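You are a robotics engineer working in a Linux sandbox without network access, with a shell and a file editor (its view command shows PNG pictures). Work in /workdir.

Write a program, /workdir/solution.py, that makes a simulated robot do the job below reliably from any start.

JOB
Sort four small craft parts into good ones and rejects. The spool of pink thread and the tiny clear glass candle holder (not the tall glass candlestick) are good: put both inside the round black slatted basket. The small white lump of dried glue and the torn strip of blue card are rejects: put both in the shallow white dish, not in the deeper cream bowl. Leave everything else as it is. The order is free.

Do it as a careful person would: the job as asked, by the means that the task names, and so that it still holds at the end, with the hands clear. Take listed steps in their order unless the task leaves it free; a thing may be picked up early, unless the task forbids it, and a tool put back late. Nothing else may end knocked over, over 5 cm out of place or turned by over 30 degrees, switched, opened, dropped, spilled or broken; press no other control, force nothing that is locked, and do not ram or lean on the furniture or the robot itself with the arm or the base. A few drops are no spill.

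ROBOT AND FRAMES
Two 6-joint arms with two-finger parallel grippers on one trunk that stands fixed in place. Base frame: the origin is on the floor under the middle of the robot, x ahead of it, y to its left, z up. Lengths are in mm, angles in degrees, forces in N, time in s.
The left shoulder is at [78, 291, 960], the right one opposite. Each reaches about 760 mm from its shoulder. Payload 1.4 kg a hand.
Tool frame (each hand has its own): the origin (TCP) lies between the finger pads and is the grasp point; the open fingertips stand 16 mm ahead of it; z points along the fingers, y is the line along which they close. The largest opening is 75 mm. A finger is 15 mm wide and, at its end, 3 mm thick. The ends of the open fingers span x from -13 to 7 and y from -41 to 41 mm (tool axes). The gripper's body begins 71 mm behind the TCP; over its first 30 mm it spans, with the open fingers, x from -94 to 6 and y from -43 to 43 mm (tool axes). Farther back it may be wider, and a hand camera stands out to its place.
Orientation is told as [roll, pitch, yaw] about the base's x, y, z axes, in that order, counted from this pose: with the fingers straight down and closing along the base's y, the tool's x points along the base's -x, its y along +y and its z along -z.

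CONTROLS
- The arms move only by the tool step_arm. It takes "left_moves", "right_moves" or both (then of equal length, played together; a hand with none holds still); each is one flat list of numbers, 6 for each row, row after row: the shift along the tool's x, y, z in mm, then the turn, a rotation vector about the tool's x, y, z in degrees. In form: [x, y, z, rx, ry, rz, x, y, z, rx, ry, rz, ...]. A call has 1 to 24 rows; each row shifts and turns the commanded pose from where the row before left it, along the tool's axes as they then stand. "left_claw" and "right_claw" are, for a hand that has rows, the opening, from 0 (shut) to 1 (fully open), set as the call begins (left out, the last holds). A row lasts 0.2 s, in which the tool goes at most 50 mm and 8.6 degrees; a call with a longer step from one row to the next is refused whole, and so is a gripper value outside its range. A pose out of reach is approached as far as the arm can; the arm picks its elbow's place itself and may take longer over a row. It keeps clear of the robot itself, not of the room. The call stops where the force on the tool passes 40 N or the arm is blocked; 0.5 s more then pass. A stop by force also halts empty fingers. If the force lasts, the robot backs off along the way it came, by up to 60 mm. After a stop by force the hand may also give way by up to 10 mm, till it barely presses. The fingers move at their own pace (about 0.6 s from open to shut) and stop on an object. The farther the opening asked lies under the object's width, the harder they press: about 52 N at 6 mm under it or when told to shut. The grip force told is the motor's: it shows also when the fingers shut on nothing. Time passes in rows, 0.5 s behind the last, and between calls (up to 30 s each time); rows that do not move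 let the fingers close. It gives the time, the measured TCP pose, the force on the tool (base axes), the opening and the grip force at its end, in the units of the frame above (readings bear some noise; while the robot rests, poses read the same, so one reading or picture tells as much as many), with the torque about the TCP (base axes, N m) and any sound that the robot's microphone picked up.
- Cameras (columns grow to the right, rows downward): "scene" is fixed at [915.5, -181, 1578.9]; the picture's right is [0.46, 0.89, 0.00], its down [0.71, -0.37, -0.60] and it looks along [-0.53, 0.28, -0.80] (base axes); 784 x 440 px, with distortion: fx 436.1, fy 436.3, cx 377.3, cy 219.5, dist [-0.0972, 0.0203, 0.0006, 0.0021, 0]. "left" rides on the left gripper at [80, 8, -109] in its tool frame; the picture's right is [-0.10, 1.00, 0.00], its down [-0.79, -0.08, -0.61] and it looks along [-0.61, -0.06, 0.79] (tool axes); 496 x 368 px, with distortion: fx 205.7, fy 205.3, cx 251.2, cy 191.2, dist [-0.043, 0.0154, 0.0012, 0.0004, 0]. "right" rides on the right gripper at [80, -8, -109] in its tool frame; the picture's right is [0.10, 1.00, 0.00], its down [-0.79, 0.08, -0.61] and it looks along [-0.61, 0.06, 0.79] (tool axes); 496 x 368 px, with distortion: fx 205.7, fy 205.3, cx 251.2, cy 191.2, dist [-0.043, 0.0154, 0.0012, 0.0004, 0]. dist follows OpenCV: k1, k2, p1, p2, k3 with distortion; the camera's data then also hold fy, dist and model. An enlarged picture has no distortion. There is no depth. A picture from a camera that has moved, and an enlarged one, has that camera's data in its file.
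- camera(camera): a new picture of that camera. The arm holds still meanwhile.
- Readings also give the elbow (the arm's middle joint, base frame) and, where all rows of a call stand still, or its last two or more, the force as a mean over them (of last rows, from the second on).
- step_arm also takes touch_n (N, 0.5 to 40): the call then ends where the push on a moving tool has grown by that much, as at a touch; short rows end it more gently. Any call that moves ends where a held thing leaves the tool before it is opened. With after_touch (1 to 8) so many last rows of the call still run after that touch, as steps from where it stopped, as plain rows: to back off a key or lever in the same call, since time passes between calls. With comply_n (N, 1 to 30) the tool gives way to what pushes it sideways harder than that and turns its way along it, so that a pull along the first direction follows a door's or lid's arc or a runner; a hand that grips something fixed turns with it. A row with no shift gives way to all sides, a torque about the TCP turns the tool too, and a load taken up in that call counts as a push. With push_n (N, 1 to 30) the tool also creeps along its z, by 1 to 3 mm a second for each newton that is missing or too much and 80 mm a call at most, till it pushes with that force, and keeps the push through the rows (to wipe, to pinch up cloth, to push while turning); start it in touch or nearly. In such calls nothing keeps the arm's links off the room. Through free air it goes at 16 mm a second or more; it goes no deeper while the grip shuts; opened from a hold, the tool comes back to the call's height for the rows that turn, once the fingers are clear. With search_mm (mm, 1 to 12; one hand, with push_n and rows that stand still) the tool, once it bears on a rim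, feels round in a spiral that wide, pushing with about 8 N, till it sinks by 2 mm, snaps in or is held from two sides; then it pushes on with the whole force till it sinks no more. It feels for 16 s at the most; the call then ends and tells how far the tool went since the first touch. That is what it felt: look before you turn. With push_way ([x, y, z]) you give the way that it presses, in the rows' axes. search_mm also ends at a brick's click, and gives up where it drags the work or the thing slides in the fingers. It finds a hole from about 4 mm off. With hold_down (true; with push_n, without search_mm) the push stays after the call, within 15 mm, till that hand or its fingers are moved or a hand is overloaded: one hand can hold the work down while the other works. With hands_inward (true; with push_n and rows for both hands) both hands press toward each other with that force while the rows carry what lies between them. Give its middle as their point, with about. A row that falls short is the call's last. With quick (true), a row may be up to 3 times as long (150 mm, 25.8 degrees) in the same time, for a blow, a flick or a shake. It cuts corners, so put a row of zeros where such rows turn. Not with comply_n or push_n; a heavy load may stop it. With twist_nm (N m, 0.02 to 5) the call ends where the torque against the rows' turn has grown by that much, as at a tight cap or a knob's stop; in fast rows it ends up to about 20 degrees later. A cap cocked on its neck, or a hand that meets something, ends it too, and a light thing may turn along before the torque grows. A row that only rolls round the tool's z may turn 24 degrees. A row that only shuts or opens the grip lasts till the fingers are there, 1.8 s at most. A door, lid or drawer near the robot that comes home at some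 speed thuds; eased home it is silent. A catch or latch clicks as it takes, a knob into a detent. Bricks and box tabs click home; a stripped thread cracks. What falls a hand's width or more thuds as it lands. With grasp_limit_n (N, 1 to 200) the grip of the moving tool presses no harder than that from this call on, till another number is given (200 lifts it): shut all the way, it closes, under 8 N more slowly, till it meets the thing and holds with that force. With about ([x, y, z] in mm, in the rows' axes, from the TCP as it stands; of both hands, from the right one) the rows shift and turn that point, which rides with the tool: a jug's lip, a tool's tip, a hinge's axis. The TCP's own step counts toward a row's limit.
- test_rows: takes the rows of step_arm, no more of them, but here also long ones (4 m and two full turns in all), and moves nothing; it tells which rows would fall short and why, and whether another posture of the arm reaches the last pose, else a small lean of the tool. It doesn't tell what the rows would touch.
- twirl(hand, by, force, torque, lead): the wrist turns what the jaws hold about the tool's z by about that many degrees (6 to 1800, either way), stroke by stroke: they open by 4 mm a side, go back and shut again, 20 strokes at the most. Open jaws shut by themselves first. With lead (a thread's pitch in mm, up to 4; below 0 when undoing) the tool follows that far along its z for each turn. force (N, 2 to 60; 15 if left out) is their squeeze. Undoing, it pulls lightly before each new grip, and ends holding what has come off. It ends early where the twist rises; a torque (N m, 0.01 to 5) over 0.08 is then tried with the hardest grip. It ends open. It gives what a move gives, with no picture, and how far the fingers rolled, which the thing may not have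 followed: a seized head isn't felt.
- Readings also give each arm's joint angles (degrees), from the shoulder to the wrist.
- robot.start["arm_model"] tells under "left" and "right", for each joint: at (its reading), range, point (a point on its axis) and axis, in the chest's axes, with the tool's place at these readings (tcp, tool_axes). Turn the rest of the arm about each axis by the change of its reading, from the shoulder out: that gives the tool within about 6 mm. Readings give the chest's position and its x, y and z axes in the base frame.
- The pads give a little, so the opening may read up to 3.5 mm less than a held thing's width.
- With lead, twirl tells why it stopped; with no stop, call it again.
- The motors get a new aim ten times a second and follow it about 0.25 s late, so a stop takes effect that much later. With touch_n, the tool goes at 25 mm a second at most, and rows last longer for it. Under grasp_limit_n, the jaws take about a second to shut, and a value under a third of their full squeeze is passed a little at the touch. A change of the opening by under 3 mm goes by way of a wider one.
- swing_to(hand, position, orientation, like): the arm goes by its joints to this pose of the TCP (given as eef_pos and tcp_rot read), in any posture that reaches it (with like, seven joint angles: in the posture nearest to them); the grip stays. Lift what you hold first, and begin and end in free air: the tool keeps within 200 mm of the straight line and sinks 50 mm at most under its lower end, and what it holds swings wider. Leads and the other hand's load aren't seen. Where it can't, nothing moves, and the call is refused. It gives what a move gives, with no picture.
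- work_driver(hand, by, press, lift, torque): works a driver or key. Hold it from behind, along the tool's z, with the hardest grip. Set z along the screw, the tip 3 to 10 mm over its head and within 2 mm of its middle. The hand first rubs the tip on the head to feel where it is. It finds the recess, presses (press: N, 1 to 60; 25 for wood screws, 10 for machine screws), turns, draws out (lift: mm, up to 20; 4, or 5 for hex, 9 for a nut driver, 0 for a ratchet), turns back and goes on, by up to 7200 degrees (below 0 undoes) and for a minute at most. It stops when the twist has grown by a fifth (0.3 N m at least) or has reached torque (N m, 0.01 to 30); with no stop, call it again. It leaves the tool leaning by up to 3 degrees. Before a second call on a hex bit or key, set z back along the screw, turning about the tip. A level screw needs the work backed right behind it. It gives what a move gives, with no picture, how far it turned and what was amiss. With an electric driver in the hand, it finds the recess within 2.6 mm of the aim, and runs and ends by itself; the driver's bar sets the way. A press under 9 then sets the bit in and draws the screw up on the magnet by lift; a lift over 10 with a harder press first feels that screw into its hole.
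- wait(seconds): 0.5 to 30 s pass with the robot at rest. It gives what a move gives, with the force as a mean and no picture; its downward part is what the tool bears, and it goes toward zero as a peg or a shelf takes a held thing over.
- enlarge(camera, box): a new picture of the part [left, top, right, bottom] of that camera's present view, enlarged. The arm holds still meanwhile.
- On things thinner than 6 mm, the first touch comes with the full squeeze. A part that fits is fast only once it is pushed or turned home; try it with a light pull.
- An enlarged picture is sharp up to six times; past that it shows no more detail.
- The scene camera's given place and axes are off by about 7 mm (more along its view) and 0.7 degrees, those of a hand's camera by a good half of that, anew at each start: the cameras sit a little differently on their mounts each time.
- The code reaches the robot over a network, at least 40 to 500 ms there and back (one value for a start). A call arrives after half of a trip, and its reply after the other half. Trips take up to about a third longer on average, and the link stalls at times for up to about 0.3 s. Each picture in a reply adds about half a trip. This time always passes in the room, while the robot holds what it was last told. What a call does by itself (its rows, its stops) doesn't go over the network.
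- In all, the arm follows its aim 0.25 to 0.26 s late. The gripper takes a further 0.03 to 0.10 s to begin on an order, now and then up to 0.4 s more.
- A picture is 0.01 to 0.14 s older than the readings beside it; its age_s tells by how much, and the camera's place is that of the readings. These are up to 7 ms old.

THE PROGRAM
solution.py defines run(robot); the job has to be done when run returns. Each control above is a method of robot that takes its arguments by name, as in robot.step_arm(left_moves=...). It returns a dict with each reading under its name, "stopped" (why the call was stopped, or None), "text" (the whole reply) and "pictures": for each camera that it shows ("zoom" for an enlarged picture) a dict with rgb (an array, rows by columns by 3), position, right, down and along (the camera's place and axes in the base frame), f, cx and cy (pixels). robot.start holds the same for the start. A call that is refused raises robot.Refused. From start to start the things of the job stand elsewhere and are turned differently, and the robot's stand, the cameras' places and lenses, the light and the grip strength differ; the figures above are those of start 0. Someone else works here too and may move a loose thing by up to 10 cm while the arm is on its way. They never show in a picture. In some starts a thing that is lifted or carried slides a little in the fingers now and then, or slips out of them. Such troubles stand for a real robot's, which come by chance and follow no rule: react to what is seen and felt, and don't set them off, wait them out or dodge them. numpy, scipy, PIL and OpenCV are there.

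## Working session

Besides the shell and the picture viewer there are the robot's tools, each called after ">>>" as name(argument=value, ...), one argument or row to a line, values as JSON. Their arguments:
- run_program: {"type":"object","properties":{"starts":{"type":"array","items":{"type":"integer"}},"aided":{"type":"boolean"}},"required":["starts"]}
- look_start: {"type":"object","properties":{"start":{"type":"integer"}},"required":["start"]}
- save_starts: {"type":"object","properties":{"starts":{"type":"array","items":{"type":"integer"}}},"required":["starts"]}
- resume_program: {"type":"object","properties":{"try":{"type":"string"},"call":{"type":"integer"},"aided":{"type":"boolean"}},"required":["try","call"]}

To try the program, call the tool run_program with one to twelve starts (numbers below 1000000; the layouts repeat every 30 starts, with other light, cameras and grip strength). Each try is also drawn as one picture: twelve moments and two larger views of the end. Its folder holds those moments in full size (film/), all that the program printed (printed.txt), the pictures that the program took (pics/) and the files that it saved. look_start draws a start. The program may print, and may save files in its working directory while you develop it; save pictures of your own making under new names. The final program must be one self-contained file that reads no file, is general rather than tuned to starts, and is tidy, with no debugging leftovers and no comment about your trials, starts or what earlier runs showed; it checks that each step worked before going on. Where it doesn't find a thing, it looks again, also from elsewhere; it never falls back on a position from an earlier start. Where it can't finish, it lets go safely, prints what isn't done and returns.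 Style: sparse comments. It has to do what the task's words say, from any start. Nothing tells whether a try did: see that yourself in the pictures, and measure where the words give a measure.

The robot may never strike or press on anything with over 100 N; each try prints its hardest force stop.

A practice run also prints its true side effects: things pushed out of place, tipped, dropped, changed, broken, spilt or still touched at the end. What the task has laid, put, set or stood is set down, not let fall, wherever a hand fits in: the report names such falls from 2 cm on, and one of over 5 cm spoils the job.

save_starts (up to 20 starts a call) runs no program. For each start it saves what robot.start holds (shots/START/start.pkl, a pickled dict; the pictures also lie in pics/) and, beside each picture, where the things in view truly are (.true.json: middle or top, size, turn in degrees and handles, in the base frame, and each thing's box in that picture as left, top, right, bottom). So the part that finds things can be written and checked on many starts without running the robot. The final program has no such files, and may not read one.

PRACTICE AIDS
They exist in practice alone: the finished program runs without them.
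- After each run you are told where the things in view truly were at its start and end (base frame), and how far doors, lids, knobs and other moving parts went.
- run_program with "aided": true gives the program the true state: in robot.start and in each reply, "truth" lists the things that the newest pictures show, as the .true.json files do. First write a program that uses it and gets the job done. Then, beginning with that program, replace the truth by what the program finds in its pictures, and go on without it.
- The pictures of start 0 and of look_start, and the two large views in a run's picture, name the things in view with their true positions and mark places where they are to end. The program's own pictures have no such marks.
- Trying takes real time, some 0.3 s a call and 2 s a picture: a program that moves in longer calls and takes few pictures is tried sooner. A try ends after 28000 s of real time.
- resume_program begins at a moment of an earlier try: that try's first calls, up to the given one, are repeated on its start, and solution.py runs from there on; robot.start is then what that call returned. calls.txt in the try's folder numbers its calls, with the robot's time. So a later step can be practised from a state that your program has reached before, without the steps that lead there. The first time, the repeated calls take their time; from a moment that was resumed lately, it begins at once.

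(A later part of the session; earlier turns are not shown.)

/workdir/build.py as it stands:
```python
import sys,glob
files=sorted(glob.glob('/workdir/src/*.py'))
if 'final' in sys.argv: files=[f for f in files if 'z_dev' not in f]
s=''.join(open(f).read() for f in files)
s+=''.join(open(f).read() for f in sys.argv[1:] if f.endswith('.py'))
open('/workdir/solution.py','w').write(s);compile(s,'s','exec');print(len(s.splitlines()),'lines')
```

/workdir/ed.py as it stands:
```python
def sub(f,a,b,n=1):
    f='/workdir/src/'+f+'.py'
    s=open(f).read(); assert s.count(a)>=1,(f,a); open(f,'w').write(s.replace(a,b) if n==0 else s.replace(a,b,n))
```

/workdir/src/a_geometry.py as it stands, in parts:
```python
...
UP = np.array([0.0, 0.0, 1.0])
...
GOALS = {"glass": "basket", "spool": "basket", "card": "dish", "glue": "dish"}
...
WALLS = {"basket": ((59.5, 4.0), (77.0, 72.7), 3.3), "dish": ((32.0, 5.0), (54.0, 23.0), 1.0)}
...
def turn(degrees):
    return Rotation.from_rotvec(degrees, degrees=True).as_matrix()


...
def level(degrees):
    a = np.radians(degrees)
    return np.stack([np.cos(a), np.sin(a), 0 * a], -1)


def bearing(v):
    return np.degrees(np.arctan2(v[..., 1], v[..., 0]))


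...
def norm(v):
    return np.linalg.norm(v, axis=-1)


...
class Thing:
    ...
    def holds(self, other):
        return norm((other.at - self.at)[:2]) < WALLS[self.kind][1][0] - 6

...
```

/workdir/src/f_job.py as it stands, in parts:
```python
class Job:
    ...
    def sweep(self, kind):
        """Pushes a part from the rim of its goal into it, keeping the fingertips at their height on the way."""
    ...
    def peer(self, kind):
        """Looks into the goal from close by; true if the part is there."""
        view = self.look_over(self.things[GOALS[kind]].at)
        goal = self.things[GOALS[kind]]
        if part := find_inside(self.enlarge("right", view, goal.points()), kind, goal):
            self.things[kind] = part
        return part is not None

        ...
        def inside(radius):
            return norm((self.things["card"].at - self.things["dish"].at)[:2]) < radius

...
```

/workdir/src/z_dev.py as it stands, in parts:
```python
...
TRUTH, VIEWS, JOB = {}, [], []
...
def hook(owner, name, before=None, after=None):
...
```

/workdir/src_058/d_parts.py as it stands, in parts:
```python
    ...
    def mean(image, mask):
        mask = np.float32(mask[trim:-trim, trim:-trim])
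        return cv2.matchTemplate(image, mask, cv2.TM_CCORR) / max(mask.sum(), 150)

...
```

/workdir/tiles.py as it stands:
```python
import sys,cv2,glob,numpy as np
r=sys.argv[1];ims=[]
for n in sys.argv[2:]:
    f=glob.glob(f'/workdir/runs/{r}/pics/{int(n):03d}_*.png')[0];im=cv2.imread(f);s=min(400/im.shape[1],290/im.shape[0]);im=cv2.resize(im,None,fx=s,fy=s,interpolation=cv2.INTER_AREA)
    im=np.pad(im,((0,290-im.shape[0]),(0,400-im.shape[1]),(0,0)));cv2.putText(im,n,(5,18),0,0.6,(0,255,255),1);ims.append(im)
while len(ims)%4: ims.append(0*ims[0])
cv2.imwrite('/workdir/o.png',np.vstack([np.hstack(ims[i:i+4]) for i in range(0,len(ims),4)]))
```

View /workdir/o.png

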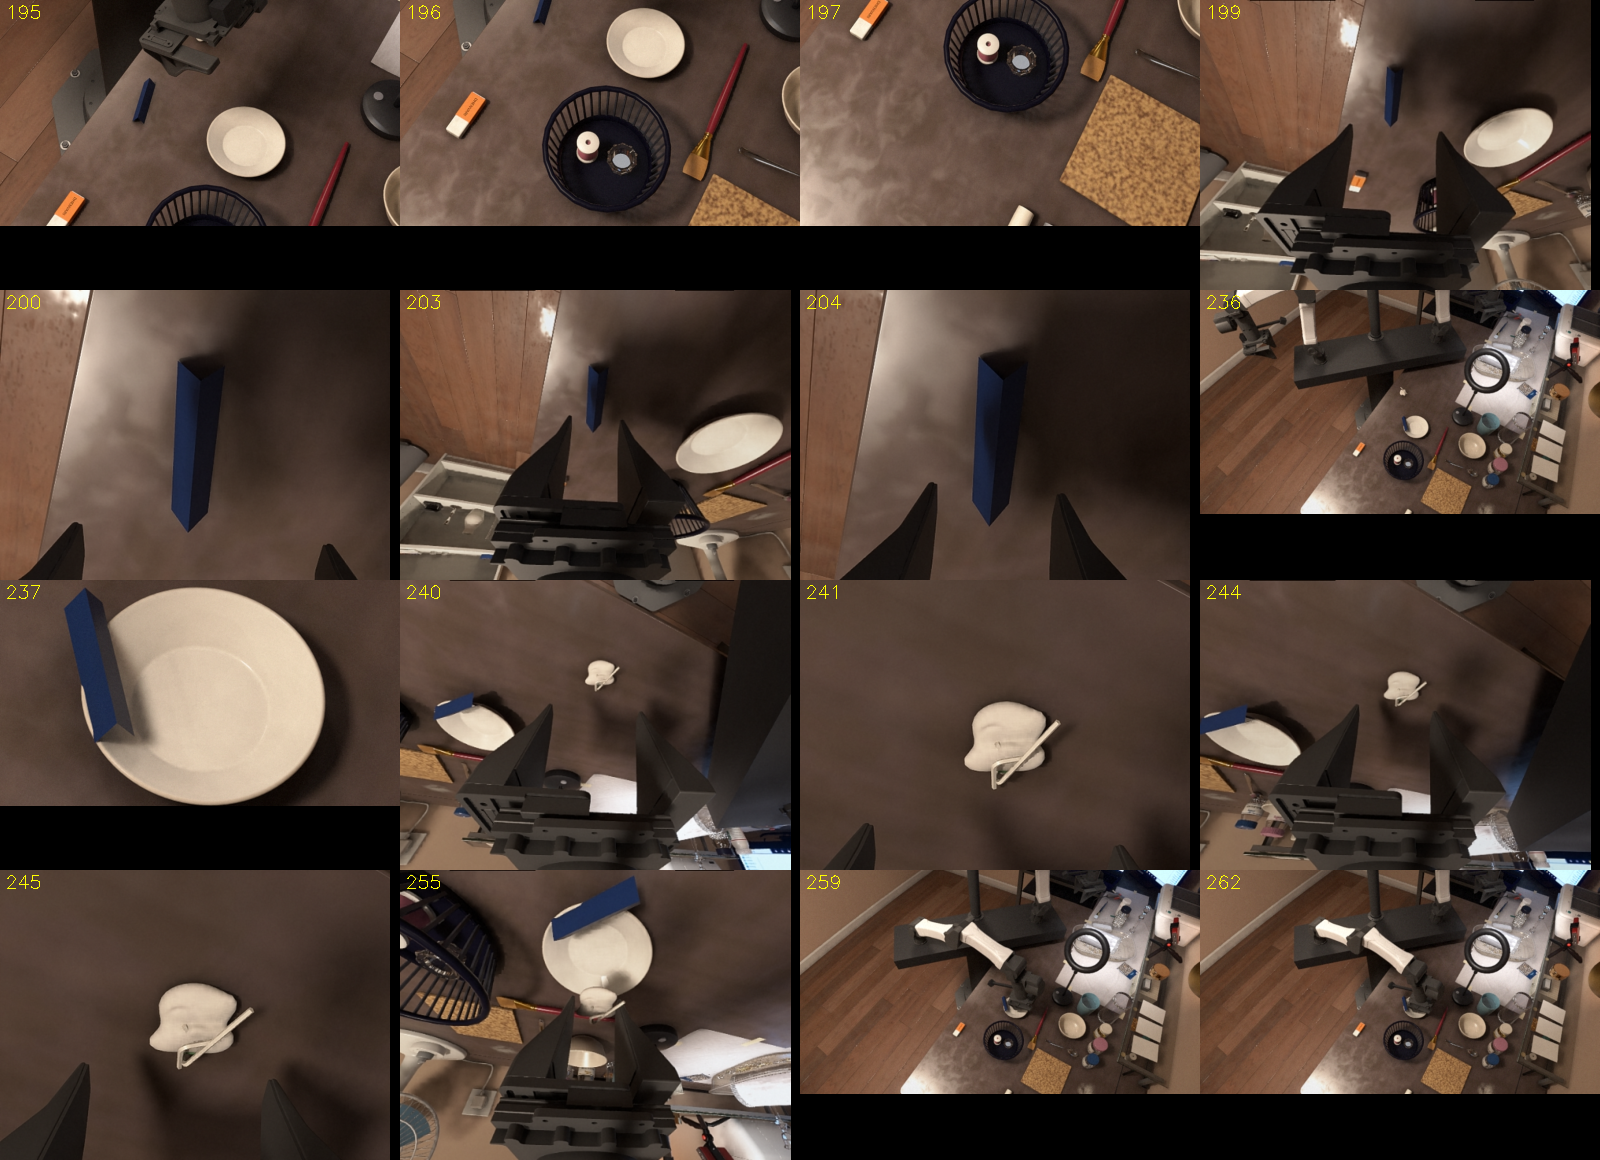

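```bash
cd /workdir && python3 - <<'E'
from ed import sub
sub('a_geometry', '''    def holds(self, other):
        return norm((other.at - self.at)[:2]) < WALLS[self.kind][1][0] - 6
''', '''    def holds(self, other, inset=6):
        return norm((other.at - self.at)[:2]) < WALLS[self.kind][1][0] - inset
''')
sub('d_parts', '''    return part if container.holds(part) else None''', '''    return part if container.holds(part, -8 if kind == "card" else 6) else None''')
sub('e_plan', '''    ways = level(bearing(part.at - goal.at) + np.zeros(1))
''', '''    ways = level(bearing(part.at - goal.at))[None]
''')
sub('f_job', '''        def inside(radius):
            return norm((self.things["card"].at - self.things["dish"].at)[:2]) < radius

        if "card" not in self.sorted or inside(24):
            return
        for _ in range(2):
            if self.peer("card") and inside(24):
                return
            self.sweep("card")
        if not (self.peer("card") and inside(34)):
''', '''        def inside(inset):
            return self.things["dish"].holds(self.things["card"], inset)

        if "card" not in self.sorted or inside(30):
            return
        for _ in range(2):
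            if self.peer("card") and inside(30):
                return
            self.sweep("card")
        if not (self.peer("card") and inside(20)):
''')
E
cat > r_rim.py <<'E'


_run2 = run
def run(robot):
    robot.start.setdefault('arm_model', {'right': {'point': [[60.0, -300.0, -40.9]]}, 'left': {'point': [[60.0, 300.0, -40.9]]}})
    def seed(r, job, robot):
        job.handled = set(GOALS); job.sorted = set(DONE); job.released = {}
    hook(Job, '__init__', None, seed)
    _run2(robot)
DONE = ['glass', 'spool']
_pr = plan_release
USED = []
def plan_release(arm, held, upright, gap, goal, obstacles, blocked, earlier=None):
    r = _pr(arm, held, upright, gap, goal, obstacles, blocked, earlier)
    if JOB[0].kind != 'card' or r is None or USED: return r
    p, R, x = r
    R = turn((bearing(R[:, 1]) - bearing(upright[:, 1])) * UP) @ upright
    side = level(bearing(R[:, 1]) + ANGLE) * SIDE
    pts = held @ R.T
    p = goal.at + 43 * side - pts.mean(0) * [1, 1, 0] + (27 - pts[:, 2].min()) * UP
    return p, R, x
hook(Job, 'settle', lambda *a: USED.append(1))
_sort = Job.sort
Job.sort = lambda job, kind: True if kind == 'glue' and job.things.setdefault('glue', Thing('glue', [0, 900])) else _sort(job, kind)
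Job.review = lambda job: None
SIDE, ANGLE = -1, 40
E
grep -n "holds" src/*.py; python3 build.py r_rim.py; cat brief.py
```

```text
src/a_geometry.py:128:    def holds(self, other, inset=6):
src/b_arm.py:145:        """Closes the fingers, easing them up while the table or its edge holds them wider; true if it did."""
src/d_parts.py:148:    return part if container.holds(part, -8 if kind == "card" else 6) else None
src/e_plan.py:122:    sorted_parts = [thing for thing in obstacles if thing is not goal and goal.holds(thing)]
src/f_job.py:143:            part.at[2] = dish.surface(part.at) if dish.holds(part) else TABLE
src/f_job.py:197:        """Shuts the fingers lightly on the card, and harder only while their drag on the table holds them back."""
src/f_job.py:223:            if under > 0 and not container.holds(part):
src/f_job.py:389:            return self.things["dish"].holds(self.things["card"], inset)
1539 lines
import sys,re,glob,os
runs=[]
for a in sys.argv[1:]: runs+=sorted(glob.glob(f'/workdir/runs/{a}*'),key=lambda s:int(s.split('start')[-1]))
for r in runs:
    out=[]
    for l in open(f'{r}/dev.txt'):
        l=l.strip()
        if l.startswith('PICK'): out.append('\n   '+l.split()[1].upper())
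        elif l.startswith('SURVEY') and out: out.append('survey')
        elif l.startswith('OVER') and out: out.append('over')
        elif 'MOVED' in l:
            n=[float(x) for x in re.findall(r'-?\d+\.\d+',l)];w=l.split('[')[0].split()
            out.append('mv:%s(%d,%d,%d)#%s'%({'holder':'glass','scrap':'card'}.get(w[-1],w[-1]),n[3]-n[0],n[4]-n[1],n[5]-n[2],l.split()[-1]))
        elif 'NUDGE' in l: out.append('nudge#'+l.split()[-1])
        elif l.startswith('landed'): out.append('L'+l.split()[3])
        elif 'STOP' in l: out.append('STOP#'+l.split()[2]+('left' if 'left the' in l else l[14:90]))
        elif 'SHORT' in l: out.append('SHORT#'+l.split()[2])
        elif l.startswith('fall'): out.append('f'+l.split()[1])
        elif l.startswith('spot'): out.append('s'+l.split()[2]+('' if 'err' not in l else '(%d,%d)'%tuple(float(x) for x in l.split('err [')[1].split(']')[0].split())))
        elif l.startswith('picked'): out.append('g'+l.split('gap ')[1].split()[0])
        elif l.startswith('! notl'): out.append('!notlowered')
        elif l.startswith(('! held','! fail','! putb','! eased')): out.append('!'+l.split()[1]+'#'+l.split('#')[1].split()[0]+' gap'+l.split('gap ')[1].split()[0])
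        elif l.startswith(('!','Traceback','Not done','Stopped')): out.append(l[:150])
    print(os.path.basename(r),' '.join(out))
```

>>> resume_program(
  try="058_start5016",
  call=75,
  aided=true,
)

```text
start 5016: the program ran to its end; ended at 329 s after 72 calls; force stops 0; side effects: none; picture: runs/064_start5016/film.png
truly, at the start (base frame, mm): thread spool middle [525.0, -106.0, 771.0], turned -164.0 degrees; round slatted basket middle [624.0, -33.0, 788.0], turned -45.0 degrees; small glass candle holder middle [446.0, -114.0, 764.0], turned -129.0 degrees; dried glue wad middle [279.0, 65.0, 756.0], turned -47.0 degrees; trinket dish middle [480.0, 66.0, 762.0], turned 129.0 degrees; torn card scrap middle [383.0, -44.0, 759.0], turned -26.0 degrees; ring light middle [479.0, 286.0, 955.0], turned -45.0 degrees; ring light key middle [457.0, 274.0, 772.0], slid to -0.0 (shut 0.0, open 2.0); wide glue brush middle [589.0, 139.0, 756.0], turned -41.0 degrees; brush water cup middle [561.0, 366.0, 793.0], turned -45.0 degrees; bead bowl middle [629.0, 262.0, 773.0], turned -45.0 degrees
truly, at the end (base frame, mm): thread spool middle [607.0, -51.0, 775.0], turned -143.0 degrees; round slatted basket middle [624.0, -33.0, 788.0], turned -45.0 degrees; small glass candle holder middle [632.0, -13.0, 768.0], turned -127.0 degrees; dried glue wad middle [279.0, 65.0, 756.0], turned -47.0 degrees; trinket dish middle [481.0, 66.0, 762.0], turned 127.0 degrees; torn card scrap middle [494.0, 61.0, 773.0], turned 47.0 degrees; glued vase middle [219.0, 613.0, 802.0], turned -45.0 degrees; shallow plastic tub middle [238.0, 633.0, 777.0], turned -28.0 degrees; glue dish middle [105.0, 719.0, 763.0], turned -26.0 degrees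; silver glitter jar lid middle [97.0, 834.0, 866.0], turned -45.0 degrees; silver glitter jar middle [97.0, 834.0, 811.0], turned -45.0 degrees; flat glue brush middle [-49.0, 810.0, 756.0], turned -53.0 degrees; glue bottle lid middle [24.0, 894.0, 861.0], turned 105.0 degrees; tall glass candlestick middle [190.0, 861.0, 852.0], turned -35.0 degrees; plastic offcut middle [23.0, 851.0, 751.0], turned -38.0 degrees; print key middle [295.0, 868.0, 1007.0], slid to -0.0 (shut 0.0, open 2.0)
truly, parts that move: ring light key slides from 0 (shut) to 2 (open) mm: -0 at the start, -0 to -0 on the way, -0 at the end; print key slides from 0 (shut) to 2 (open) mm: -0 at the start, -0 to -0 on the way, -0 at the end; tripod clamp jaw slides from -2 (shut) to 20 (open) mm: -0.3 at the start, -0.3 to -0.3 on the way, -0.3 at the end
```

```bash
cd /workdir && grep -v -e sight -e ' look' runs/064_start5016/dev.txt | cut -c1-200 | tail -32; python3 tiles.py 064_start5016 $(ls runs/064_start5016/pics | grep png | cut -c1-3 | tail -8 | tr '\n' ' ')
```

```text
    steer #34 miss [ 0.6 -1.   2.4] z 80 cmd [ -5.9   0.6 -11.9] F [-2.5 -2.7  1. ] room 41.7
    steer #35 miss [1.1 0.4 1. ] z 60 cmd [ -6.9   0.2 -12.9] F [1.1 0.8 0.5] room 20.5
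    steer #37 miss [ 0.1  1.5 -2.3] z 45 cmd [ -7.   -1.3 -10.6] F [-8.9 -7.1  0.8] room 4.7
  lowered #38 tips 25.2 cmd [ -7.   -1.3 -10.6] F [-8.9 -7.1  0.8] gap 16.8 5.9 obj(tool) [-0.6 -4.1  8.9] z 785.0 tilt 15
  settled #38 tips 25.2 cmd [ -7.   -1.3 -10.6] F [-8.9 -7.1  0.8] gap 16.8 5.9 obj(tool) [-0.6 -4.1  8.9] z 785.0 tilt 15
  NUDGE trinket dish [1. 0. 2.] yaw -1.0 tilt 4 call 39
  MOVED torn card scrap [525.0, 64.0, 785.0] [522.0, 65.0, 779.0] call 39
  NUDGE trinket dish [ 0.  0. -2.] yaw -1.0 tilt 0 call 40
  inside card card 0.77 at [513.  62.] yaw 50 err [-6.9  2. ] eyaw 10
OVER [482.   60.8 750. ]
  inside card card 0.70 at [531.  65.] yaw 38 err [11.3  4.8] eyaw -2
! peer card True
! sweep card 0.70 at [531.  65.] yaw 38 err [11.3  4.8] eyaw -2
  sweep plan (array([-57.7,  -5.4,  -0. ]), array([ 27.4, -13.7,  56.8]))
  down    #52 tips 83.4 cmd [-2.5  1.  -9.3] F [-4.9 -4.8  0.7] gap 74.7 0.1 obj(tool) [ 8.1 86.6 51. ] z 779.0 tilt 23
  shut    #53 tips 103.3 cmd [-3.6 -0.2 -8.9] F [-2.1 -2.8  1.1] gap 0.0 15.7 obj(tool) [ 9.4 87.6 49.5] z 779.0 tilt 23
  MOVED torn card scrap [519.0, 66.0, 779.0] [504.0, 61.0, 775.0] call 57
  stroke  #57 tips 12.2 cmd [-3.2  3.6  6.6] F [ 8.   7.  -0.3] gap 0.0 16.1 obj(tool) [  0.2  42.  -19.5] z 775.0 tilt 14
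  stroke  #58 tips 24.8 cmd [-3.1  2.9  9.7] F [ 2.4  2.7 -1.5] gap 0.0 15.6 obj(tool) [ 5.8 41.9 -6.4] z 775.0 tilt 14
  stroke  #59 tips 30.2 cmd [-2.6  3.2  7.5] F [ 8.3  8.4 -2.3] gap 0.0 15.5 obj(tool) [ 5.8 37.1  2.4] z 775.0 tilt 14
  stroke  #60 tips 30.5 cmd [-3.7  2.1  5. ] F [ 5.5  6.3 -0.9] gap 0.0 15.9 obj(tool) [ 7.2 32.3  5.1] z 775.0 tilt 14
  stroke  #61 tips 28.3 cmd [-4.1  1.3  4.7] F [ 7.7  7.1 -0.6] gap 0.0 16.0 obj(tool) [ 6.8 26.1  6.3] z 775.0 tilt 16
  stroke  #62 tips 28.3 cmd [-3.3  1.9  4.4] F [ 0.4 -0.6 -1. ] gap 0.0 16.3 obj(tool) [ 5.7 19.9 11.4] z 774.0 tilt 19
  MOVED torn card scrap [498.0, 61.0, 774.0] [494.0, 61.0, 773.0] call 63
  stroke  #63 tips 27.2 cmd [-3.3  1.6  5.1] F [ 5.4  5.3 -0.9] gap 0.0 16.1 obj(tool) [ 6.3 16.9 12.9] z 773.0 tilt 20
  down    #63 tips 27.2 cmd [-3.3  1.6  5.1] F [ 5.4  5.3 -0.9] gap 0.0 16.1 obj(tool) [ 6.3 16.9 12.9] z 773.0 tilt 20
  shut    #64 tips 27.1 cmd [-3.3  1.6  5.2] F [ 5.   6.1 -1. ] gap 0.0 15.1 obj(tool) [ 6.3 16.8 12.9] z 773.0 tilt 20
  ! swept #66 tips 63.3 cmd [-0.5  1.9  5.6] F [ 2.3  1.1 -0.9] gap 74.9 0.0 obj(tool) [ 7.9 43.4 60.5] z 773.0 tilt 20
OVER [481.9  61.  750. ]
  inside card card 0.76 at [505.  60.] yaw 46 err [10.1  4.8] eyaw -1
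! peer card True
end cpu 39
```

```bash
cd /workdir && cat > r_card.py <<'E'


hook(Job, '__init__', None, lambda r, job, robot: job.sorted.update(['glass', 'spool', 'glue']))
Job.review = lambda job: None
E
python3 build.py r_card.py
```

```text
1517 lines
```

>>> run_program(
  starts=[330,331,332,333,334,335,336,337,338,339,340,341],
  aided=true,
)

```text
start 330: the program ran to its end; ended at 92 s after 44 calls; force stops 0; side effects: none; picture: runs/065_start330/film.png
truly, at the start (base frame, mm): thread spool middle [414.0, 55.0, 771.0], turned 78.0 degrees; round slatted basket middle [659.0, 2.0, 788.0], turned -45.0 degrees; small glass candle holder middle [361.0, 31.0, 764.0], turned 104.0 degrees; dried glue wad middle [292.0, 131.0, 756.0], turned -29.0 degrees; trinket dish middle [542.0, 111.0, 762.0], turned -141.0 degrees; torn card scrap middle [452.0, -44.0, 759.0], turned 53.0 degrees; ring light middle [514.0, 321.0, 955.0], turned -45.0 degrees; ring light key middle [493.0, 309.0, 772.0], slid to -0.0 (shut 0.0, open 2.0); eraser middle [553.0, -161.0, 756.0], turned -45.0 degrees; brush water cup middle [596.0, 401.0, 793.0], turned -45.0 degrees; wide glue brush middle [624.0, 175.0, 756.0], turned -41.0 degrees
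truly, at the end (base frame, mm): thread spool middle [414.0, 55.0, 771.0], turned 78.0 degrees; round slatted basket middle [659.0, 2.0, 788.0], turned -45.0 degrees; small glass candle holder middle [361.0, 31.0, 764.0], turned 104.0 degrees; dried glue wad middle [292.0, 131.0, 756.0], turned -29.0 degrees; trinket dish middle [542.0, 111.0, 762.0], turned -141.0 degrees; torn card scrap middle [549.0, 108.0, 771.0], turned 43.0 degrees; glued vase middle [254.0, 648.0, 802.0], turned -45.0 degrees; shallow plastic tub middle [273.0, 668.0, 777.0], turned -28.0 degrees; glue dish middle [140.0, 755.0, 763.0], turned -26.0 degrees; silver glitter jar lid middle [133.0, 870.0, 866.0], turned -45.0 degrees; flat glue brush middle [-14.0, 845.0, 756.0], turned -53.0 degrees; silver glitter jar middle [133.0, 870.0, 811.0], turned -45.0 degrees
truly, parts that move: ring light key slides from 0 (shut) to 2 (open) mm: -0 at the start, -0 to -0 on the way, -0 at the end

start 331: the program ran to its end; ended at 89 s after 43 calls; force stops 0; side effects: none; picture: runs/065_start331/film.png
truly, at the start (base frame, mm): thread spool middle [526.0, -233.0, 771.0], turned 47.0 degrees; round slatted basket middle [695.0, -104.0, 788.0], turned -45.0 degrees; small glass candle holder middle [445.0, -55.0, 764.0], turned -125.0 degrees; dried glue wad middle [429.0, -118.0, 756.0], turned -54.0 degrees; trinket dish middle [567.0, 14.0, 762.0], turned 65.0 degrees; torn card scrap middle [478.0, -166.0, 759.0], turned -8.0 degrees; ring light middle [549.0, 215.0, 955.0], turned -45.0 degrees; eraser middle [589.0, -267.0, 756.0], turned -45.0 degrees; ring light key middle [528.0, 203.0, 772.0], slid to -0.0 (shut 0.0, open 2.0)
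truly, at the end (base frame, mm): thread spool middle [526.0, -233.0, 771.0], turned 47.0 degrees; round slatted basket middle [695.0, -104.0, 788.0], turned -45.0 degrees; small glass candle holder middle [445.0, -55.0, 764.0], turned -125.0 degrees; dried glue wad middle [429.0, -118.0, 756.0], turned -54.0 degrees; trinket dish middle [567.0, 14.0, 762.0], turned 65.0 degrees; torn card scrap middle [562.0, 10.0, 769.0], turned -51.0 degrees; glue dish middle [176.0, 648.0, 763.0], turned -26.0 degrees; silver glitter jar lid middle [168.0, 764.0, 866.0], turned -45.0 degrees; glued vase middle [290.0, 542.0, 802.0], turned -45.0 degrees; flat glue brush middle [22.0, 739.0, 756.0], turned -53.0 degrees; silver glitter jar middle [168.0, 764.0, 811.0], turned -45.0 degrees; shallow plastic tub middle [309.0, 562.0, 777.0], turned -28.0 degrees; glue bottle lid middle [95.0, 823.0, 861.0], turned 105.0 degrees; plastic offcut middle [94.0, 780.0, 751.0], turned -38.0 degrees; glue bottle middle [95.0, 823.0, 807.0], turned 105.0 degrees; tall glass candlestick middle [261.0, 790.0, 852.0], turned -35.0 degrees
truly, parts that move: ring light key slides from 0 (shut) to 2 (open) mm: -0 at the start, -0 to -0 on the way, -0 at the end; tripod clamp jaw slides from -2 (shut) to 20 (open) mm: -0.3 at the start, -0.3 to -0.3 on the way, -0.3 at the end

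start 332: the program ran to its end; ended at 94 s after 46 calls; force stops 0; side effects: none; picture: runs/065_start332/film.png
truly, at the start (base frame, mm): thread spool middle [620.0, 25.0, 771.0], turned -1.0 degrees; round slatted basket middle [737.0, -133.0, 788.0], turned -36.0 degrees; small glass candle holder middle [562.0, -70.0, 764.0], turned 128.0 degrees; dried glue wad middle [374.0, 104.0, 756.0], turned 69.0 degrees; trinket dish middle [512.0, 52.0, 762.0], turned -44.0 degrees; torn card scrap middle [440.0, -98.0, 759.0], turned -23.0 degrees; ring light middle [585.0, 251.0, 955.0], turned -45.0 degrees
truly, at the end (base frame, mm): thread spool middle [620.0, 25.0, 771.0], turned -1.0 degrees; round slatted basket middle [737.0, -133.0, 788.0], turned -36.0 degrees; small glass candle holder middle [562.0, -70.0, 764.0], turned 128.0 degrees; dried glue wad middle [374.0, 104.0, 756.0], turned 69.0 degrees; trinket dish middle [512.0, 52.0, 762.0], turned -44.0 degrees; torn card scrap middle [517.0, 58.0, 772.0], turned 126.0 degrees; glue dish middle [211.0, 684.0, 763.0], turned -26.0 degrees; glued vase middle [325.0, 578.0, 802.0], turned -45.0 degrees; silver glitter jar lid middle [204.0, 799.0, 866.0], turned -45.0 degrees; flat glue brush middle [57.0, 774.0, 756.0], turned -53.0 degrees; shallow plastic tub middle [344.0, 598.0, 777.0], turned -28.0 degrees; silver glitter jar middle [204.0, 799.0, 811.0], turned -45.0 degrees; glue bottle lid middle [131.0, 858.0, 861.0], turned 105.0 degrees; glue bottle middle [131.0, 858.0, 807.0], turned 105.0 degrees; tall glass candlestick middle [296.0, 825.0, 852.0], turned -35.0 degrees
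truly, parts that move: ring light key slides from 0 (shut) to 2 (open) mm: -0 at the start, -0 to -0 on the way, -0 at the end

start 333: the program ran to its end; ended at 90 s after 43 calls; force stops 0; side effects: none; picture: runs/065_start333/film.png
truly, at the start (base frame, mm): thread spool middle [532.0, -126.0, 771.0], turned -67.0 degrees; round slatted basket middle [684.0, -102.0, 788.0], turned -44.0 degrees; small glass candle holder middle [558.0, -33.0, 764.0], turned -120.0 degrees; dried glue wad middle [380.0, -35.0, 756.0], turned -145.0 degrees; trinket dish middle [476.0, 131.0, 762.0], turned 138.0 degrees; torn card scrap middle [489.0, -40.0, 759.0], turned 146.0 degrees; ring light middle [549.0, 286.0, 955.0], turned -45.0 degrees; ring light key middle [528.0, 274.0, 772.0], slid to -0.0 (shut 0.0, open 2.0); eraser middle [589.0, -196.0, 756.0], turned -45.0 degrees
truly, at the end (base frame, mm): thread spool middle [532.0, -126.0, 771.0], turned -67.0 degrees; round slatted basket middle [684.0, -102.0, 788.0], turned -44.0 degrees; small glass candle holder middle [558.0, -33.0, 764.0], turned -120.0 degrees; dried glue wad middle [380.0, -35.0, 756.0], turned -145.0 degrees; trinket dish middle [476.0, 131.0, 762.0], turned 138.0 degrees; torn card scrap middle [471.0, 136.0, 769.0], turned -134.0 degrees; glued vase middle [290.0, 613.0, 802.0], turned -45.0 degrees; glue dish middle [176.0, 719.0, 763.0], turned -26.0 degrees; shallow plastic tub middle [309.0, 633.0, 777.0], turned -28.0 degrees; silver glitter jar lid middle [168.0, 834.0, 866.0], turned -45.0 degrees; flat glue brush middle [22.0, 810.0, 756.0], turned -53.0 degrees; silver glitter jar middle [168.0, 834.0, 811.0], turned -45.0 degrees; glue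 bottle lid middle [95.0, 894.0, 861.0], turned 105.0 degrees; plastic offcut middle [93.0, 851.0, 751.0], turned -38.0 degrees
truly, parts that move: ring light key slides from 0 (shut) to 2 (open) mm: -0 at the start, -0 to -0 on the way, -0 at the end

start 334: the program ran to its end; ended at 82 s after 40 calls; force stops 0; side effects: none; picture: runs/065_start334/film.png
truly, at the start (base frame, mm): thread spool middle [371.0, -30.0, 771.0], turned 83.0 degrees; round slatted basket middle [624.0, -33.0, 788.0], turned -45.0 degrees; small glass candle holder middle [395.0, -80.0, 764.0], turned 160.0 degrees; dried glue wad middle [382.0, 52.0, 756.0], turned -34.0 degrees; trinket dish middle [475.0, 115.0, 762.0], turned -45.0 degrees; torn card scrap middle [503.0, -112.0, 759.0], turned 42.0 degrees; ring light middle [479.0, 286.0, 955.0], turned -45.0 degrees; ring light key middle [457.0, 274.0, 772.0], slid to -0.0 (shut 0.0, open 2.0); eraser middle [518.0, -196.0, 756.0], turned -45.0 degrees; wide glue brush middle [589.0, 139.0, 756.0], turned -41.0 degrees; brush water cup middle [561.0, 366.0, 793.0], turned -45.0 degrees; bead bowl middle [629.0, 262.0, 773.0], turned -45.0 degrees
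truly, at the end (base frame, mm): thread spool middle [371.0, -30.0, 771.0], turned 83.0 degrees; round slatted basket middle [624.0, -33.0, 788.0], turned -45.0 degrees; small glass candle holder middle [395.0, -80.0, 764.0], turned 160.0 degrees; dried glue wad middle [382.0, 52.0, 756.0], turned -34.0 degrees; trinket dish middle [475.0, 115.0, 762.0], turned -45.0 degrees; torn card scrap middle [474.0, 116.0, 769.0], turned 47.0 degrees; glued vase middle [219.0, 613.0, 802.0], turned -45.0 degrees; shallow plastic tub middle [238.0, 633.0, 777.0], turned -28.0 degrees; glue dish middle [105.0, 719.0, 763.0], turned -26.0 degrees; silver glitter jar lid middle [97.0, 834.0, 866.0], turned -45.0 degrees; silver glitter jar middle [97.0, 834.0, 811.0], turned -45.0 degrees; flat glue brush middle [-49.0, 810.0, 756.0], turned -53.0 degrees; glue bottle lid middle [24.0, 894.0, 861.0], turned 105.0 degrees; tall glass candlestick middle [190.0, 861.0, 852.0], turned -35.0 degrees; glue bottle middle [24.0, 894.0, 807.0], turned 105.0 degrees
truly, parts that move: ring light key slides from 0 (shut) to 2 (open) mm: -0 at the start, -0 to -0 on the way, -0 at the end

start 335: the program ran to its end; ended at 94 s after 44 calls; force stops 0; side effects: none; picture: runs/065_start335/film.png
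truly, at the start (base frame, mm): thread spool middle [400.0, -74.0, 771.0], turned -156.0 degrees; round slatted basket middle [653.0, -133.0, 788.0], turned 54.0 degrees; small glass candle holder middle [533.0, 24.0, 764.0], turned 17.0 degrees; dried glue wad middle [282.0, -15.0, 756.0], turned -125.0 degrees; trinket dish middle [395.0, 101.0, 762.0], turned 149.0 degrees; torn card scrap middle [467.0, -153.0, 759.0], turned -171.0 degrees; ring light middle [514.0, 251.0, 955.0], turned -45.0 degrees; eraser middle [553.0, -231.0, 756.0], turned -45.0 degrees; ring light key middle [493.0, 238.0, 772.0], slid to -0.0 (shut 0.0, open 2.0)
truly, at the end (base frame, mm): thread spool middle [400.0, -74.0, 771.0], turned -156.0 degrees; round slatted basket middle [653.0, -133.0, 788.0], turned 54.0 degrees; small glass candle holder middle [533.0, 24.0, 764.0], turned 17.0 degrees; dried glue wad middle [282.0, -15.0, 756.0], turned -125.0 degrees; trinket dish middle [395.0, 101.0, 762.0], turned 149.0 degrees; torn card scrap middle [405.0, 93.0, 773.0], turned -129.0 degrees; glued vase middle [254.0, 578.0, 802.0], turned -45.0 degrees; glue dish middle [140.0, 684.0, 763.0], turned -26.0 degrees; shallow plastic tub middle [273.0, 598.0, 777.0], turned -28.0 degrees; silver glitter jar lid middle [133.0, 799.0, 866.0], turned -45.0 degrees; silver glitter jar middle [133.0, 799.0, 811.0], turned -45.0 degrees; flat glue brush middle [-14.0, 774.0, 756.0], turned -53.0 degrees; glue bottle lid middle [60.0, 858.0, 861.0], turned 105.0 degrees; tall glass candlestick middle [225.0, 825.0, 852.0], turned -35.0 degrees; glue bottle middle [60.0, 858.0, 807.0], turned 105.0 degrees; print key middle [331.0, 833.0, 1007.0], slid to -0.0 (shut 0.0, open 2.0)
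truly, parts that move: ring light key slides from 0 (shut) to 2 (open) mm: -0 at the start, -0 to -0 on the way, -0 at the end; print key slides from 0 (shut) to 2 (open) mm: -0 at the start, -0 to -0 on the way, -0 at the end

start 336: the program ran to its end; ended at 125 s after 63 calls; force stops 0; side effects: none; picture: runs/065_start336/film.png
truly, at the start (base frame, mm): thread spool middle [525.0, -106.0, 771.0], turned -164.0 degrees; round slatted basket middle [624.0, -33.0, 788.0], turned -45.0 degrees; small glass candle holder middle [446.0, -114.0, 764.0], turned -129.0 degrees; dried glue wad middle [279.0, 65.0, 756.0], turned -47.0 degrees; trinket dish middle [480.0, 66.0, 762.0], turned 129.0 degrees; torn card scrap middle [383.0, -44.0, 759.0], turned -26.0 degrees; ring light middle [479.0, 286.0, 955.0], turned -45.0 degrees; eraser middle [518.0, -196.0, 756.0], turned -45.0 degrees; ring light key middle [457.0, 274.0, 772.0], slid to -0.0 (shut 0.0, open 2.0); wide glue brush middle [589.0, 139.0, 756.0], turned -41.0 degrees
truly, at the end (base frame, mm): thread spool middle [525.0, -106.0, 771.0], turned -164.0 degrees; round slatted basket middle [624.0, -33.0, 788.0], turned -45.0 degrees; small glass candle holder middle [446.0, -114.0, 764.0], turned -129.0 degrees; dried glue wad middle [279.0, 65.0, 756.0], turned -47.0 degrees; trinket dish middle [480.0, 66.0, 762.0], turned 129.0 degrees; torn card scrap middle [484.0, 60.0, 770.0], turned 36.0 degrees; glued vase middle [219.0, 613.0, 802.0], turned -45.0 degrees; shallow plastic tub middle [238.0, 633.0, 777.0], turned -28.0 degrees; glue dish middle [105.0, 719.0, 763.0], turned -26.0 degrees; flat glue brush middle [-49.0, 810.0, 756.0], turned -53.0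 degrees
truly, parts that move: ring light key slides from 0 (shut) to 2 (open) mm: -0 at the start, -0 to -0 on the way, -0 at the end; tripod clamp jaw slides from -2 (shut) to 20 (open) mm: -0.3 at the start, -0.3 to -0.3 on the way, -0.3 at the end

start 337: the program ran to its end; ended at 95 s after 45 calls; force stops 0; side effects: none; picture: runs/065_start337/film.png
truly, at the start (base frame, mm): thread spool middle [414.0, -74.0, 771.0], turned -111.0 degrees; round slatted basket middle [624.0, -34.0, 788.0], turned -45.0 degrees; small glass candle holder middle [470.0, -45.0, 764.0], turned 99.0 degrees; dried glue wad middle [319.0, 119.0, 756.0], turned 76.0 degrees; trinket dish middle [491.0, 102.0, 762.0], turned 143.0 degrees; torn card scrap middle [370.0, 36.0, 759.0], turned 30.0 degrees; ring light middle [479.0, 286.0, 955.0], turned -45.0 degrees; ring light key middle [457.0, 274.0, 772.0], slid to -0.0 (shut 0.0, open 2.0); wide glue brush middle [589.0, 139.0, 756.0], turned -41.0 degrees; brush water cup middle [561.0, 366.0, 793.0], turned -45.0 degrees; bead bowl middle [629.0, 262.0, 773.0], turned -45.0 degrees; eraser middle [518.0, -196.0, 756.0], turned -45.0 degrees
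truly, at the end (base frame, mm): thread spool middle [414.0, -74.0, 771.0], turned -111.0 degrees; round slatted basket middle [624.0, -34.0, 788.0], turned -45.0 degrees; small glass candle holder middle [470.0, -45.0, 764.0], turned 99.0 degrees; dried glue wad middle [319.0, 119.0, 756.0], turned 76.0 degrees; trinket dish middle [491.0, 102.0, 762.0], turned 143.0 degrees; torn card scrap middle [486.0, 108.0, 771.0], turned 45.0 degrees; glued vase middle [219.0, 613.0, 802.0], turned -45.0 degrees; shallow plastic tub middle [238.0, 633.0, 777.0], turned -28.0 degrees; glue dish middle [105.0, 719.0, 763.0], turned -26.0 degrees; silver glitter jar lid middle [98.0, 834.0, 866.0], turned -45.0 degrees; silver glitter jar middle [98.0, 834.0, 811.0], turned -45.0 degrees; flat glue brush middle [-49.0, 810.0, 756.0], turned -53.0 degrees; tall glass candlestick middle [190.0, 861.0, 852.0], turned -35.0 degrees; glue bottle lid middle [25.0, 894.0, 861.0], turned 105.0 degrees; print key middle [296.0, 868.0, 1007.0], slid to -0.0 (shut 0.0, open 2.0); plastic offcut middle [23.0, 851.0, 751.0], turned -38.0 degrees
truly, parts that move: ring light key slides from 0 (shut) to 2 (open) mm: -0 at the start, -0 to -0 on the way, -0 at the end; tripod clamp jaw slides from -2 (shut) to 20 (open) mm: -0.3 at the start, -0.3 to -0.3 on the way, -0.3 at the end; tripod head turns from 0 (shut) to 25 (open) degrees: 0.2 at the start, 0.2 to 0.2 on the way, 0.2 at the end; print key slides from 0 (shut) to 2 (open) mm: -0 at the start, -0 to -0 on the way, -0 at the end

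start 338: the program ran to its end; ended at 81 s after 42 calls; force stops 0; side effects: none; picture: runs/065_start338/film.png
truly, at the start (base frame, mm): thread spool middle [583.0, -173.0, 771.0], turned -31.0 degrees; round slatted basket middle [762.0, -179.0, 788.0], turned 132.0 degrees; small glass candle holder middle [438.0, -46.0, 764.0], turned 10.0 degrees; dried glue wad middle [319.0, 77.0, 756.0], turned -89.0 degrees; trinket dish middle [593.0, 58.0, 762.0], turned 112.0 degrees; torn card scrap middle [547.0, -101.0, 759.0], turned -137.0 degrees; ring light middle [585.0, 251.0, 955.0], turned -45.0 degrees; eraser middle [624.0, -231.0, 756.0], turned -45.0 degrees
truly, at the end (base frame, mm): thread spool middle [583.0, -173.0, 771.0], turned -31.0 degrees; round slatted basket middle [762.0, -179.0, 788.0], turned 132.0 degrees; small glass candle holder middle [438.0, -46.0, 764.0], turned 10.0 degrees; dried glue wad middle [319.0, 77.0, 756.0], turned -89.0 degrees; trinket dish middle [592.0, 58.0, 762.0], turned 112.0 degrees; torn card scrap middle [602.0, 66.0, 772.0], turned 128.0 degrees; glue dish middle [211.0, 684.0, 763.0], turned -26.0 degrees; glued vase middle [325.0, 578.0, 802.0], turned -45.0 degrees; silver glitter jar lid middle [203.0, 799.0, 866.0], turned -45.0 degrees; shallow plastic tub middle [344.0, 598.0, 777.0], turned -28.0 degrees; flat glue brush middle [57.0, 774.0, 756.0], turned -53.0 degrees; silver glitter jar middle [203.0, 799.0, 811.0], turned -45.0 degrees; glue bottle lid middle [130.0, 858.0, 861.0], turned 105.0 degrees; glue bottle middle [130.0, 858.0, 807.0], turned 105.0 degrees; tall glass candlestick middle [296.0, 825.0, 852.0], turned -35.0 degrees
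truly, parts that move: ring light key slides from 0 (shut) to 2 (open) mm: -0 at the start, -0 to -0 on the way, -0 at the end

start 339: the program ran to its end; ended at 93 s after 44 calls; force stops 0; side effects: none; picture: runs/065_start339/film.png
truly, at the start (base frame, mm): thread spool middle [496.0, -24.0, 771.0], turned -40.0 degrees; round slatted basket middle [730.0, -69.0, 788.0], turned -45.0 degrees; small glass candle holder middle [442.0, 33.0, 764.0], turned 62.0 degrees; dried glue wad middle [396.0, -45.0, 756.0], turned 81.0 degrees; trinket dish middle [582.0, 80.0, 762.0], turned -45.0 degrees; torn card scrap middle [489.0, -123.0, 759.0], turned -125.0 degrees; ring light middle [585.0, 251.0, 955.0], turned -45.0 degrees; ring light key middle [563.0, 239.0, 772.0], slid to -0.0 (shut 0.0, open 2.0); eraser middle [624.0, -231.0, 756.0], turned -45.0 degrees
truly, at the end (base frame, mm): thread spool middle [496.0, -24.0, 771.0], turned -40.0 degrees; round slatted basket middle [730.0, -69.0, 788.0], turned -45.0 degrees; small glass candle holder middle [442.0, 33.0, 764.0], turned 62.0 degrees; dried glue wad middle [396.0, -45.0, 756.0], turned 81.0 degrees; trinket dish middle [582.0, 80.0, 762.0], turned -45.0 degrees; torn card scrap middle [579.0, 77.0, 769.0], turned 133.0 degrees; glue dish middle [211.0, 684.0, 763.0], turned -26.0 degrees; glued vase middle [325.0, 578.0, 802.0], turned -45.0 degrees; silver glitter jar lid middle [203.0, 799.0, 866.0], turned -45.0 degrees; flat glue brush middle [57.0, 774.0, 756.0], turned -53.0 degrees; shallow plastic tub middle [344.0, 598.0, 777.0], turned -28.0 degrees; silver glitter jar middle [203.0, 799.0, 811.0], turned -45.0 degrees; glue bottle lid middle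 [130.0, 858.0, 861.0], turned 105.0 degrees; plastic offcut middle [129.0, 815.0, 751.0], turned -38.0 degrees; glue bottle middle [130.0, 858.0, 807.0], turned 105.0 degrees; tall glass candlestick middle [296.0, 825.0, 852.0], turned -35.0 degrees
truly, parts that move: ring light key slides from 0 (shut) to 2 (open) mm: -0 at the start, -0 to -0 on the way, -0 at the end

start 340: the program ran to its end; ended at 199 s after 115 calls; force stops 0; side effects: none; picture: runs/065_start340/film.png
truly, at the start (base frame, mm): thread spool middle [485.0, 18.0, 771.0], turned -154.0 degrees; round slatted basket middle [638.0, -23.0, 788.0], turned 44.0 degrees; small glass candle holder middle [447.0, 91.0, 764.0], turned 147.0 degrees; dried glue wad middle [325.0, 48.0, 756.0], turned 144.0 degrees; trinket dish middle [511.0, 150.0, 762.0], turned -45.0 degrees; torn card scrap middle [501.0, -74.0, 759.0], turned 156.0 degrees; ring light middle [514.0, 321.0, 955.0], turned -45.0 degrees; ring light key middle [493.0, 309.0, 772.0], slid to -0.0 (shut 0.0, open 2.0); eraser middle [553.0, -161.0, 756.0], turned -45.0 degrees; wide glue brush middle [624.0, 175.0, 756.0], turned -41.0 degrees
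truly, at the end (base frame, mm): thread spool middle [485.0, 18.0, 771.0], turned -154.0 degrees; round slatted basket middle [638.0, -23.0, 788.0], turned 44.0 degrees; small glass candle holder middle [447.0, 91.0, 764.0], turned 147.0 degrees; dried glue wad middle [325.0, 48.0, 756.0], turned 144.0 degrees; trinket dish middle [511.0, 150.0, 762.0], turned -45.0 degrees; torn card scrap middle [515.0, 146.0, 769.0], turned -136.0 degrees; glued vase middle [255.0, 648.0, 802.0], turned -45.0 degrees; shallow plastic tub middle [274.0, 668.0, 777.0], turned -28.0 degrees; glue dish middle [141.0, 754.0, 763.0], turned -26.0 degrees; silver glitter jar lid middle [133.0, 870.0, 866.0], turned -45.0 degrees; flat glue brush middle [-13.0, 845.0, 756.0], turned -53.0 degrees; silver glitter jar middle [133.0, 870.0, 811.0], turned -45.0 degrees; glue bottle lid middle [60.0, 929.0, 861.0], turned 105.0 degrees
truly, parts that move: ring light key slides from 0 (shut) to 2 (open) mm: -0 at the start, -0 to -0 on the way, -0 at the end

start 341: the program ran to its end; ended at 87 s after 47 calls; force stops 0; side effects: none; picture: runs/065_start341/film.png
truly, at the start (base frame, mm): thread spool middle [622.0, 39.0, 771.0], turned 33.0 degrees; round slatted basket middle [765.0, -33.0, 788.0], turned -45.0 degrees; small glass candle holder middle [624.0, -75.0, 764.0], turned -144.0 degrees; dried glue wad middle [435.0, 13.0, 756.0], turned 150.0 degrees; trinket dish middle [509.0, 113.0, 762.0], turned 11.0 degrees; torn card scrap middle [574.0, -141.0, 759.0], turned 24.0 degrees; ring light middle [620.0, 286.0, 955.0], turned -45.0 degrees; ring light key middle [599.0, 274.0, 772.0], slid to -0.0 (shut 0.0, open 2.0)
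truly, at the end (base frame, mm): thread spool middle [622.0, 39.0, 771.0], turned 33.0 degrees; round slatted basket middle [765.0, -33.0, 788.0], turned -45.0 degrees; small glass candle holder middle [624.0, -75.0, 764.0], turned -144.0 degrees; dried glue wad middle [435.0, 13.0, 756.0], turned 150.0 degrees; trinket dish middle [509.0, 113.0, 762.0], turned 11.0 degrees; torn card scrap middle [518.0, 108.0, 772.0], turned 42.0 degrees; glue dish middle [246.0, 719.0, 763.0], turned -26.0 degrees; glued vase middle [361.0, 613.0, 802.0], turned -45.0 degrees; flat glue brush middle [93.0, 810.0, 756.0], turned -53.0 degrees; silver glitter jar lid middle [239.0, 834.0, 866.0], turned -45.0 degrees; shallow plastic tub middle [379.0, 633.0, 777.0], turned -28.0 degrees; silver glitter jar middle [239.0, 834.0, 811.0], turned -45.0 degrees; glue bottle lid middle [166.0, 894.0, 861.0], turned 105.0 degrees
truly, parts that move: ring light key slides from 0 (shut) to 2 (open) mm: -0 at the start, -0 to -0 on the way, -0 at the end
```

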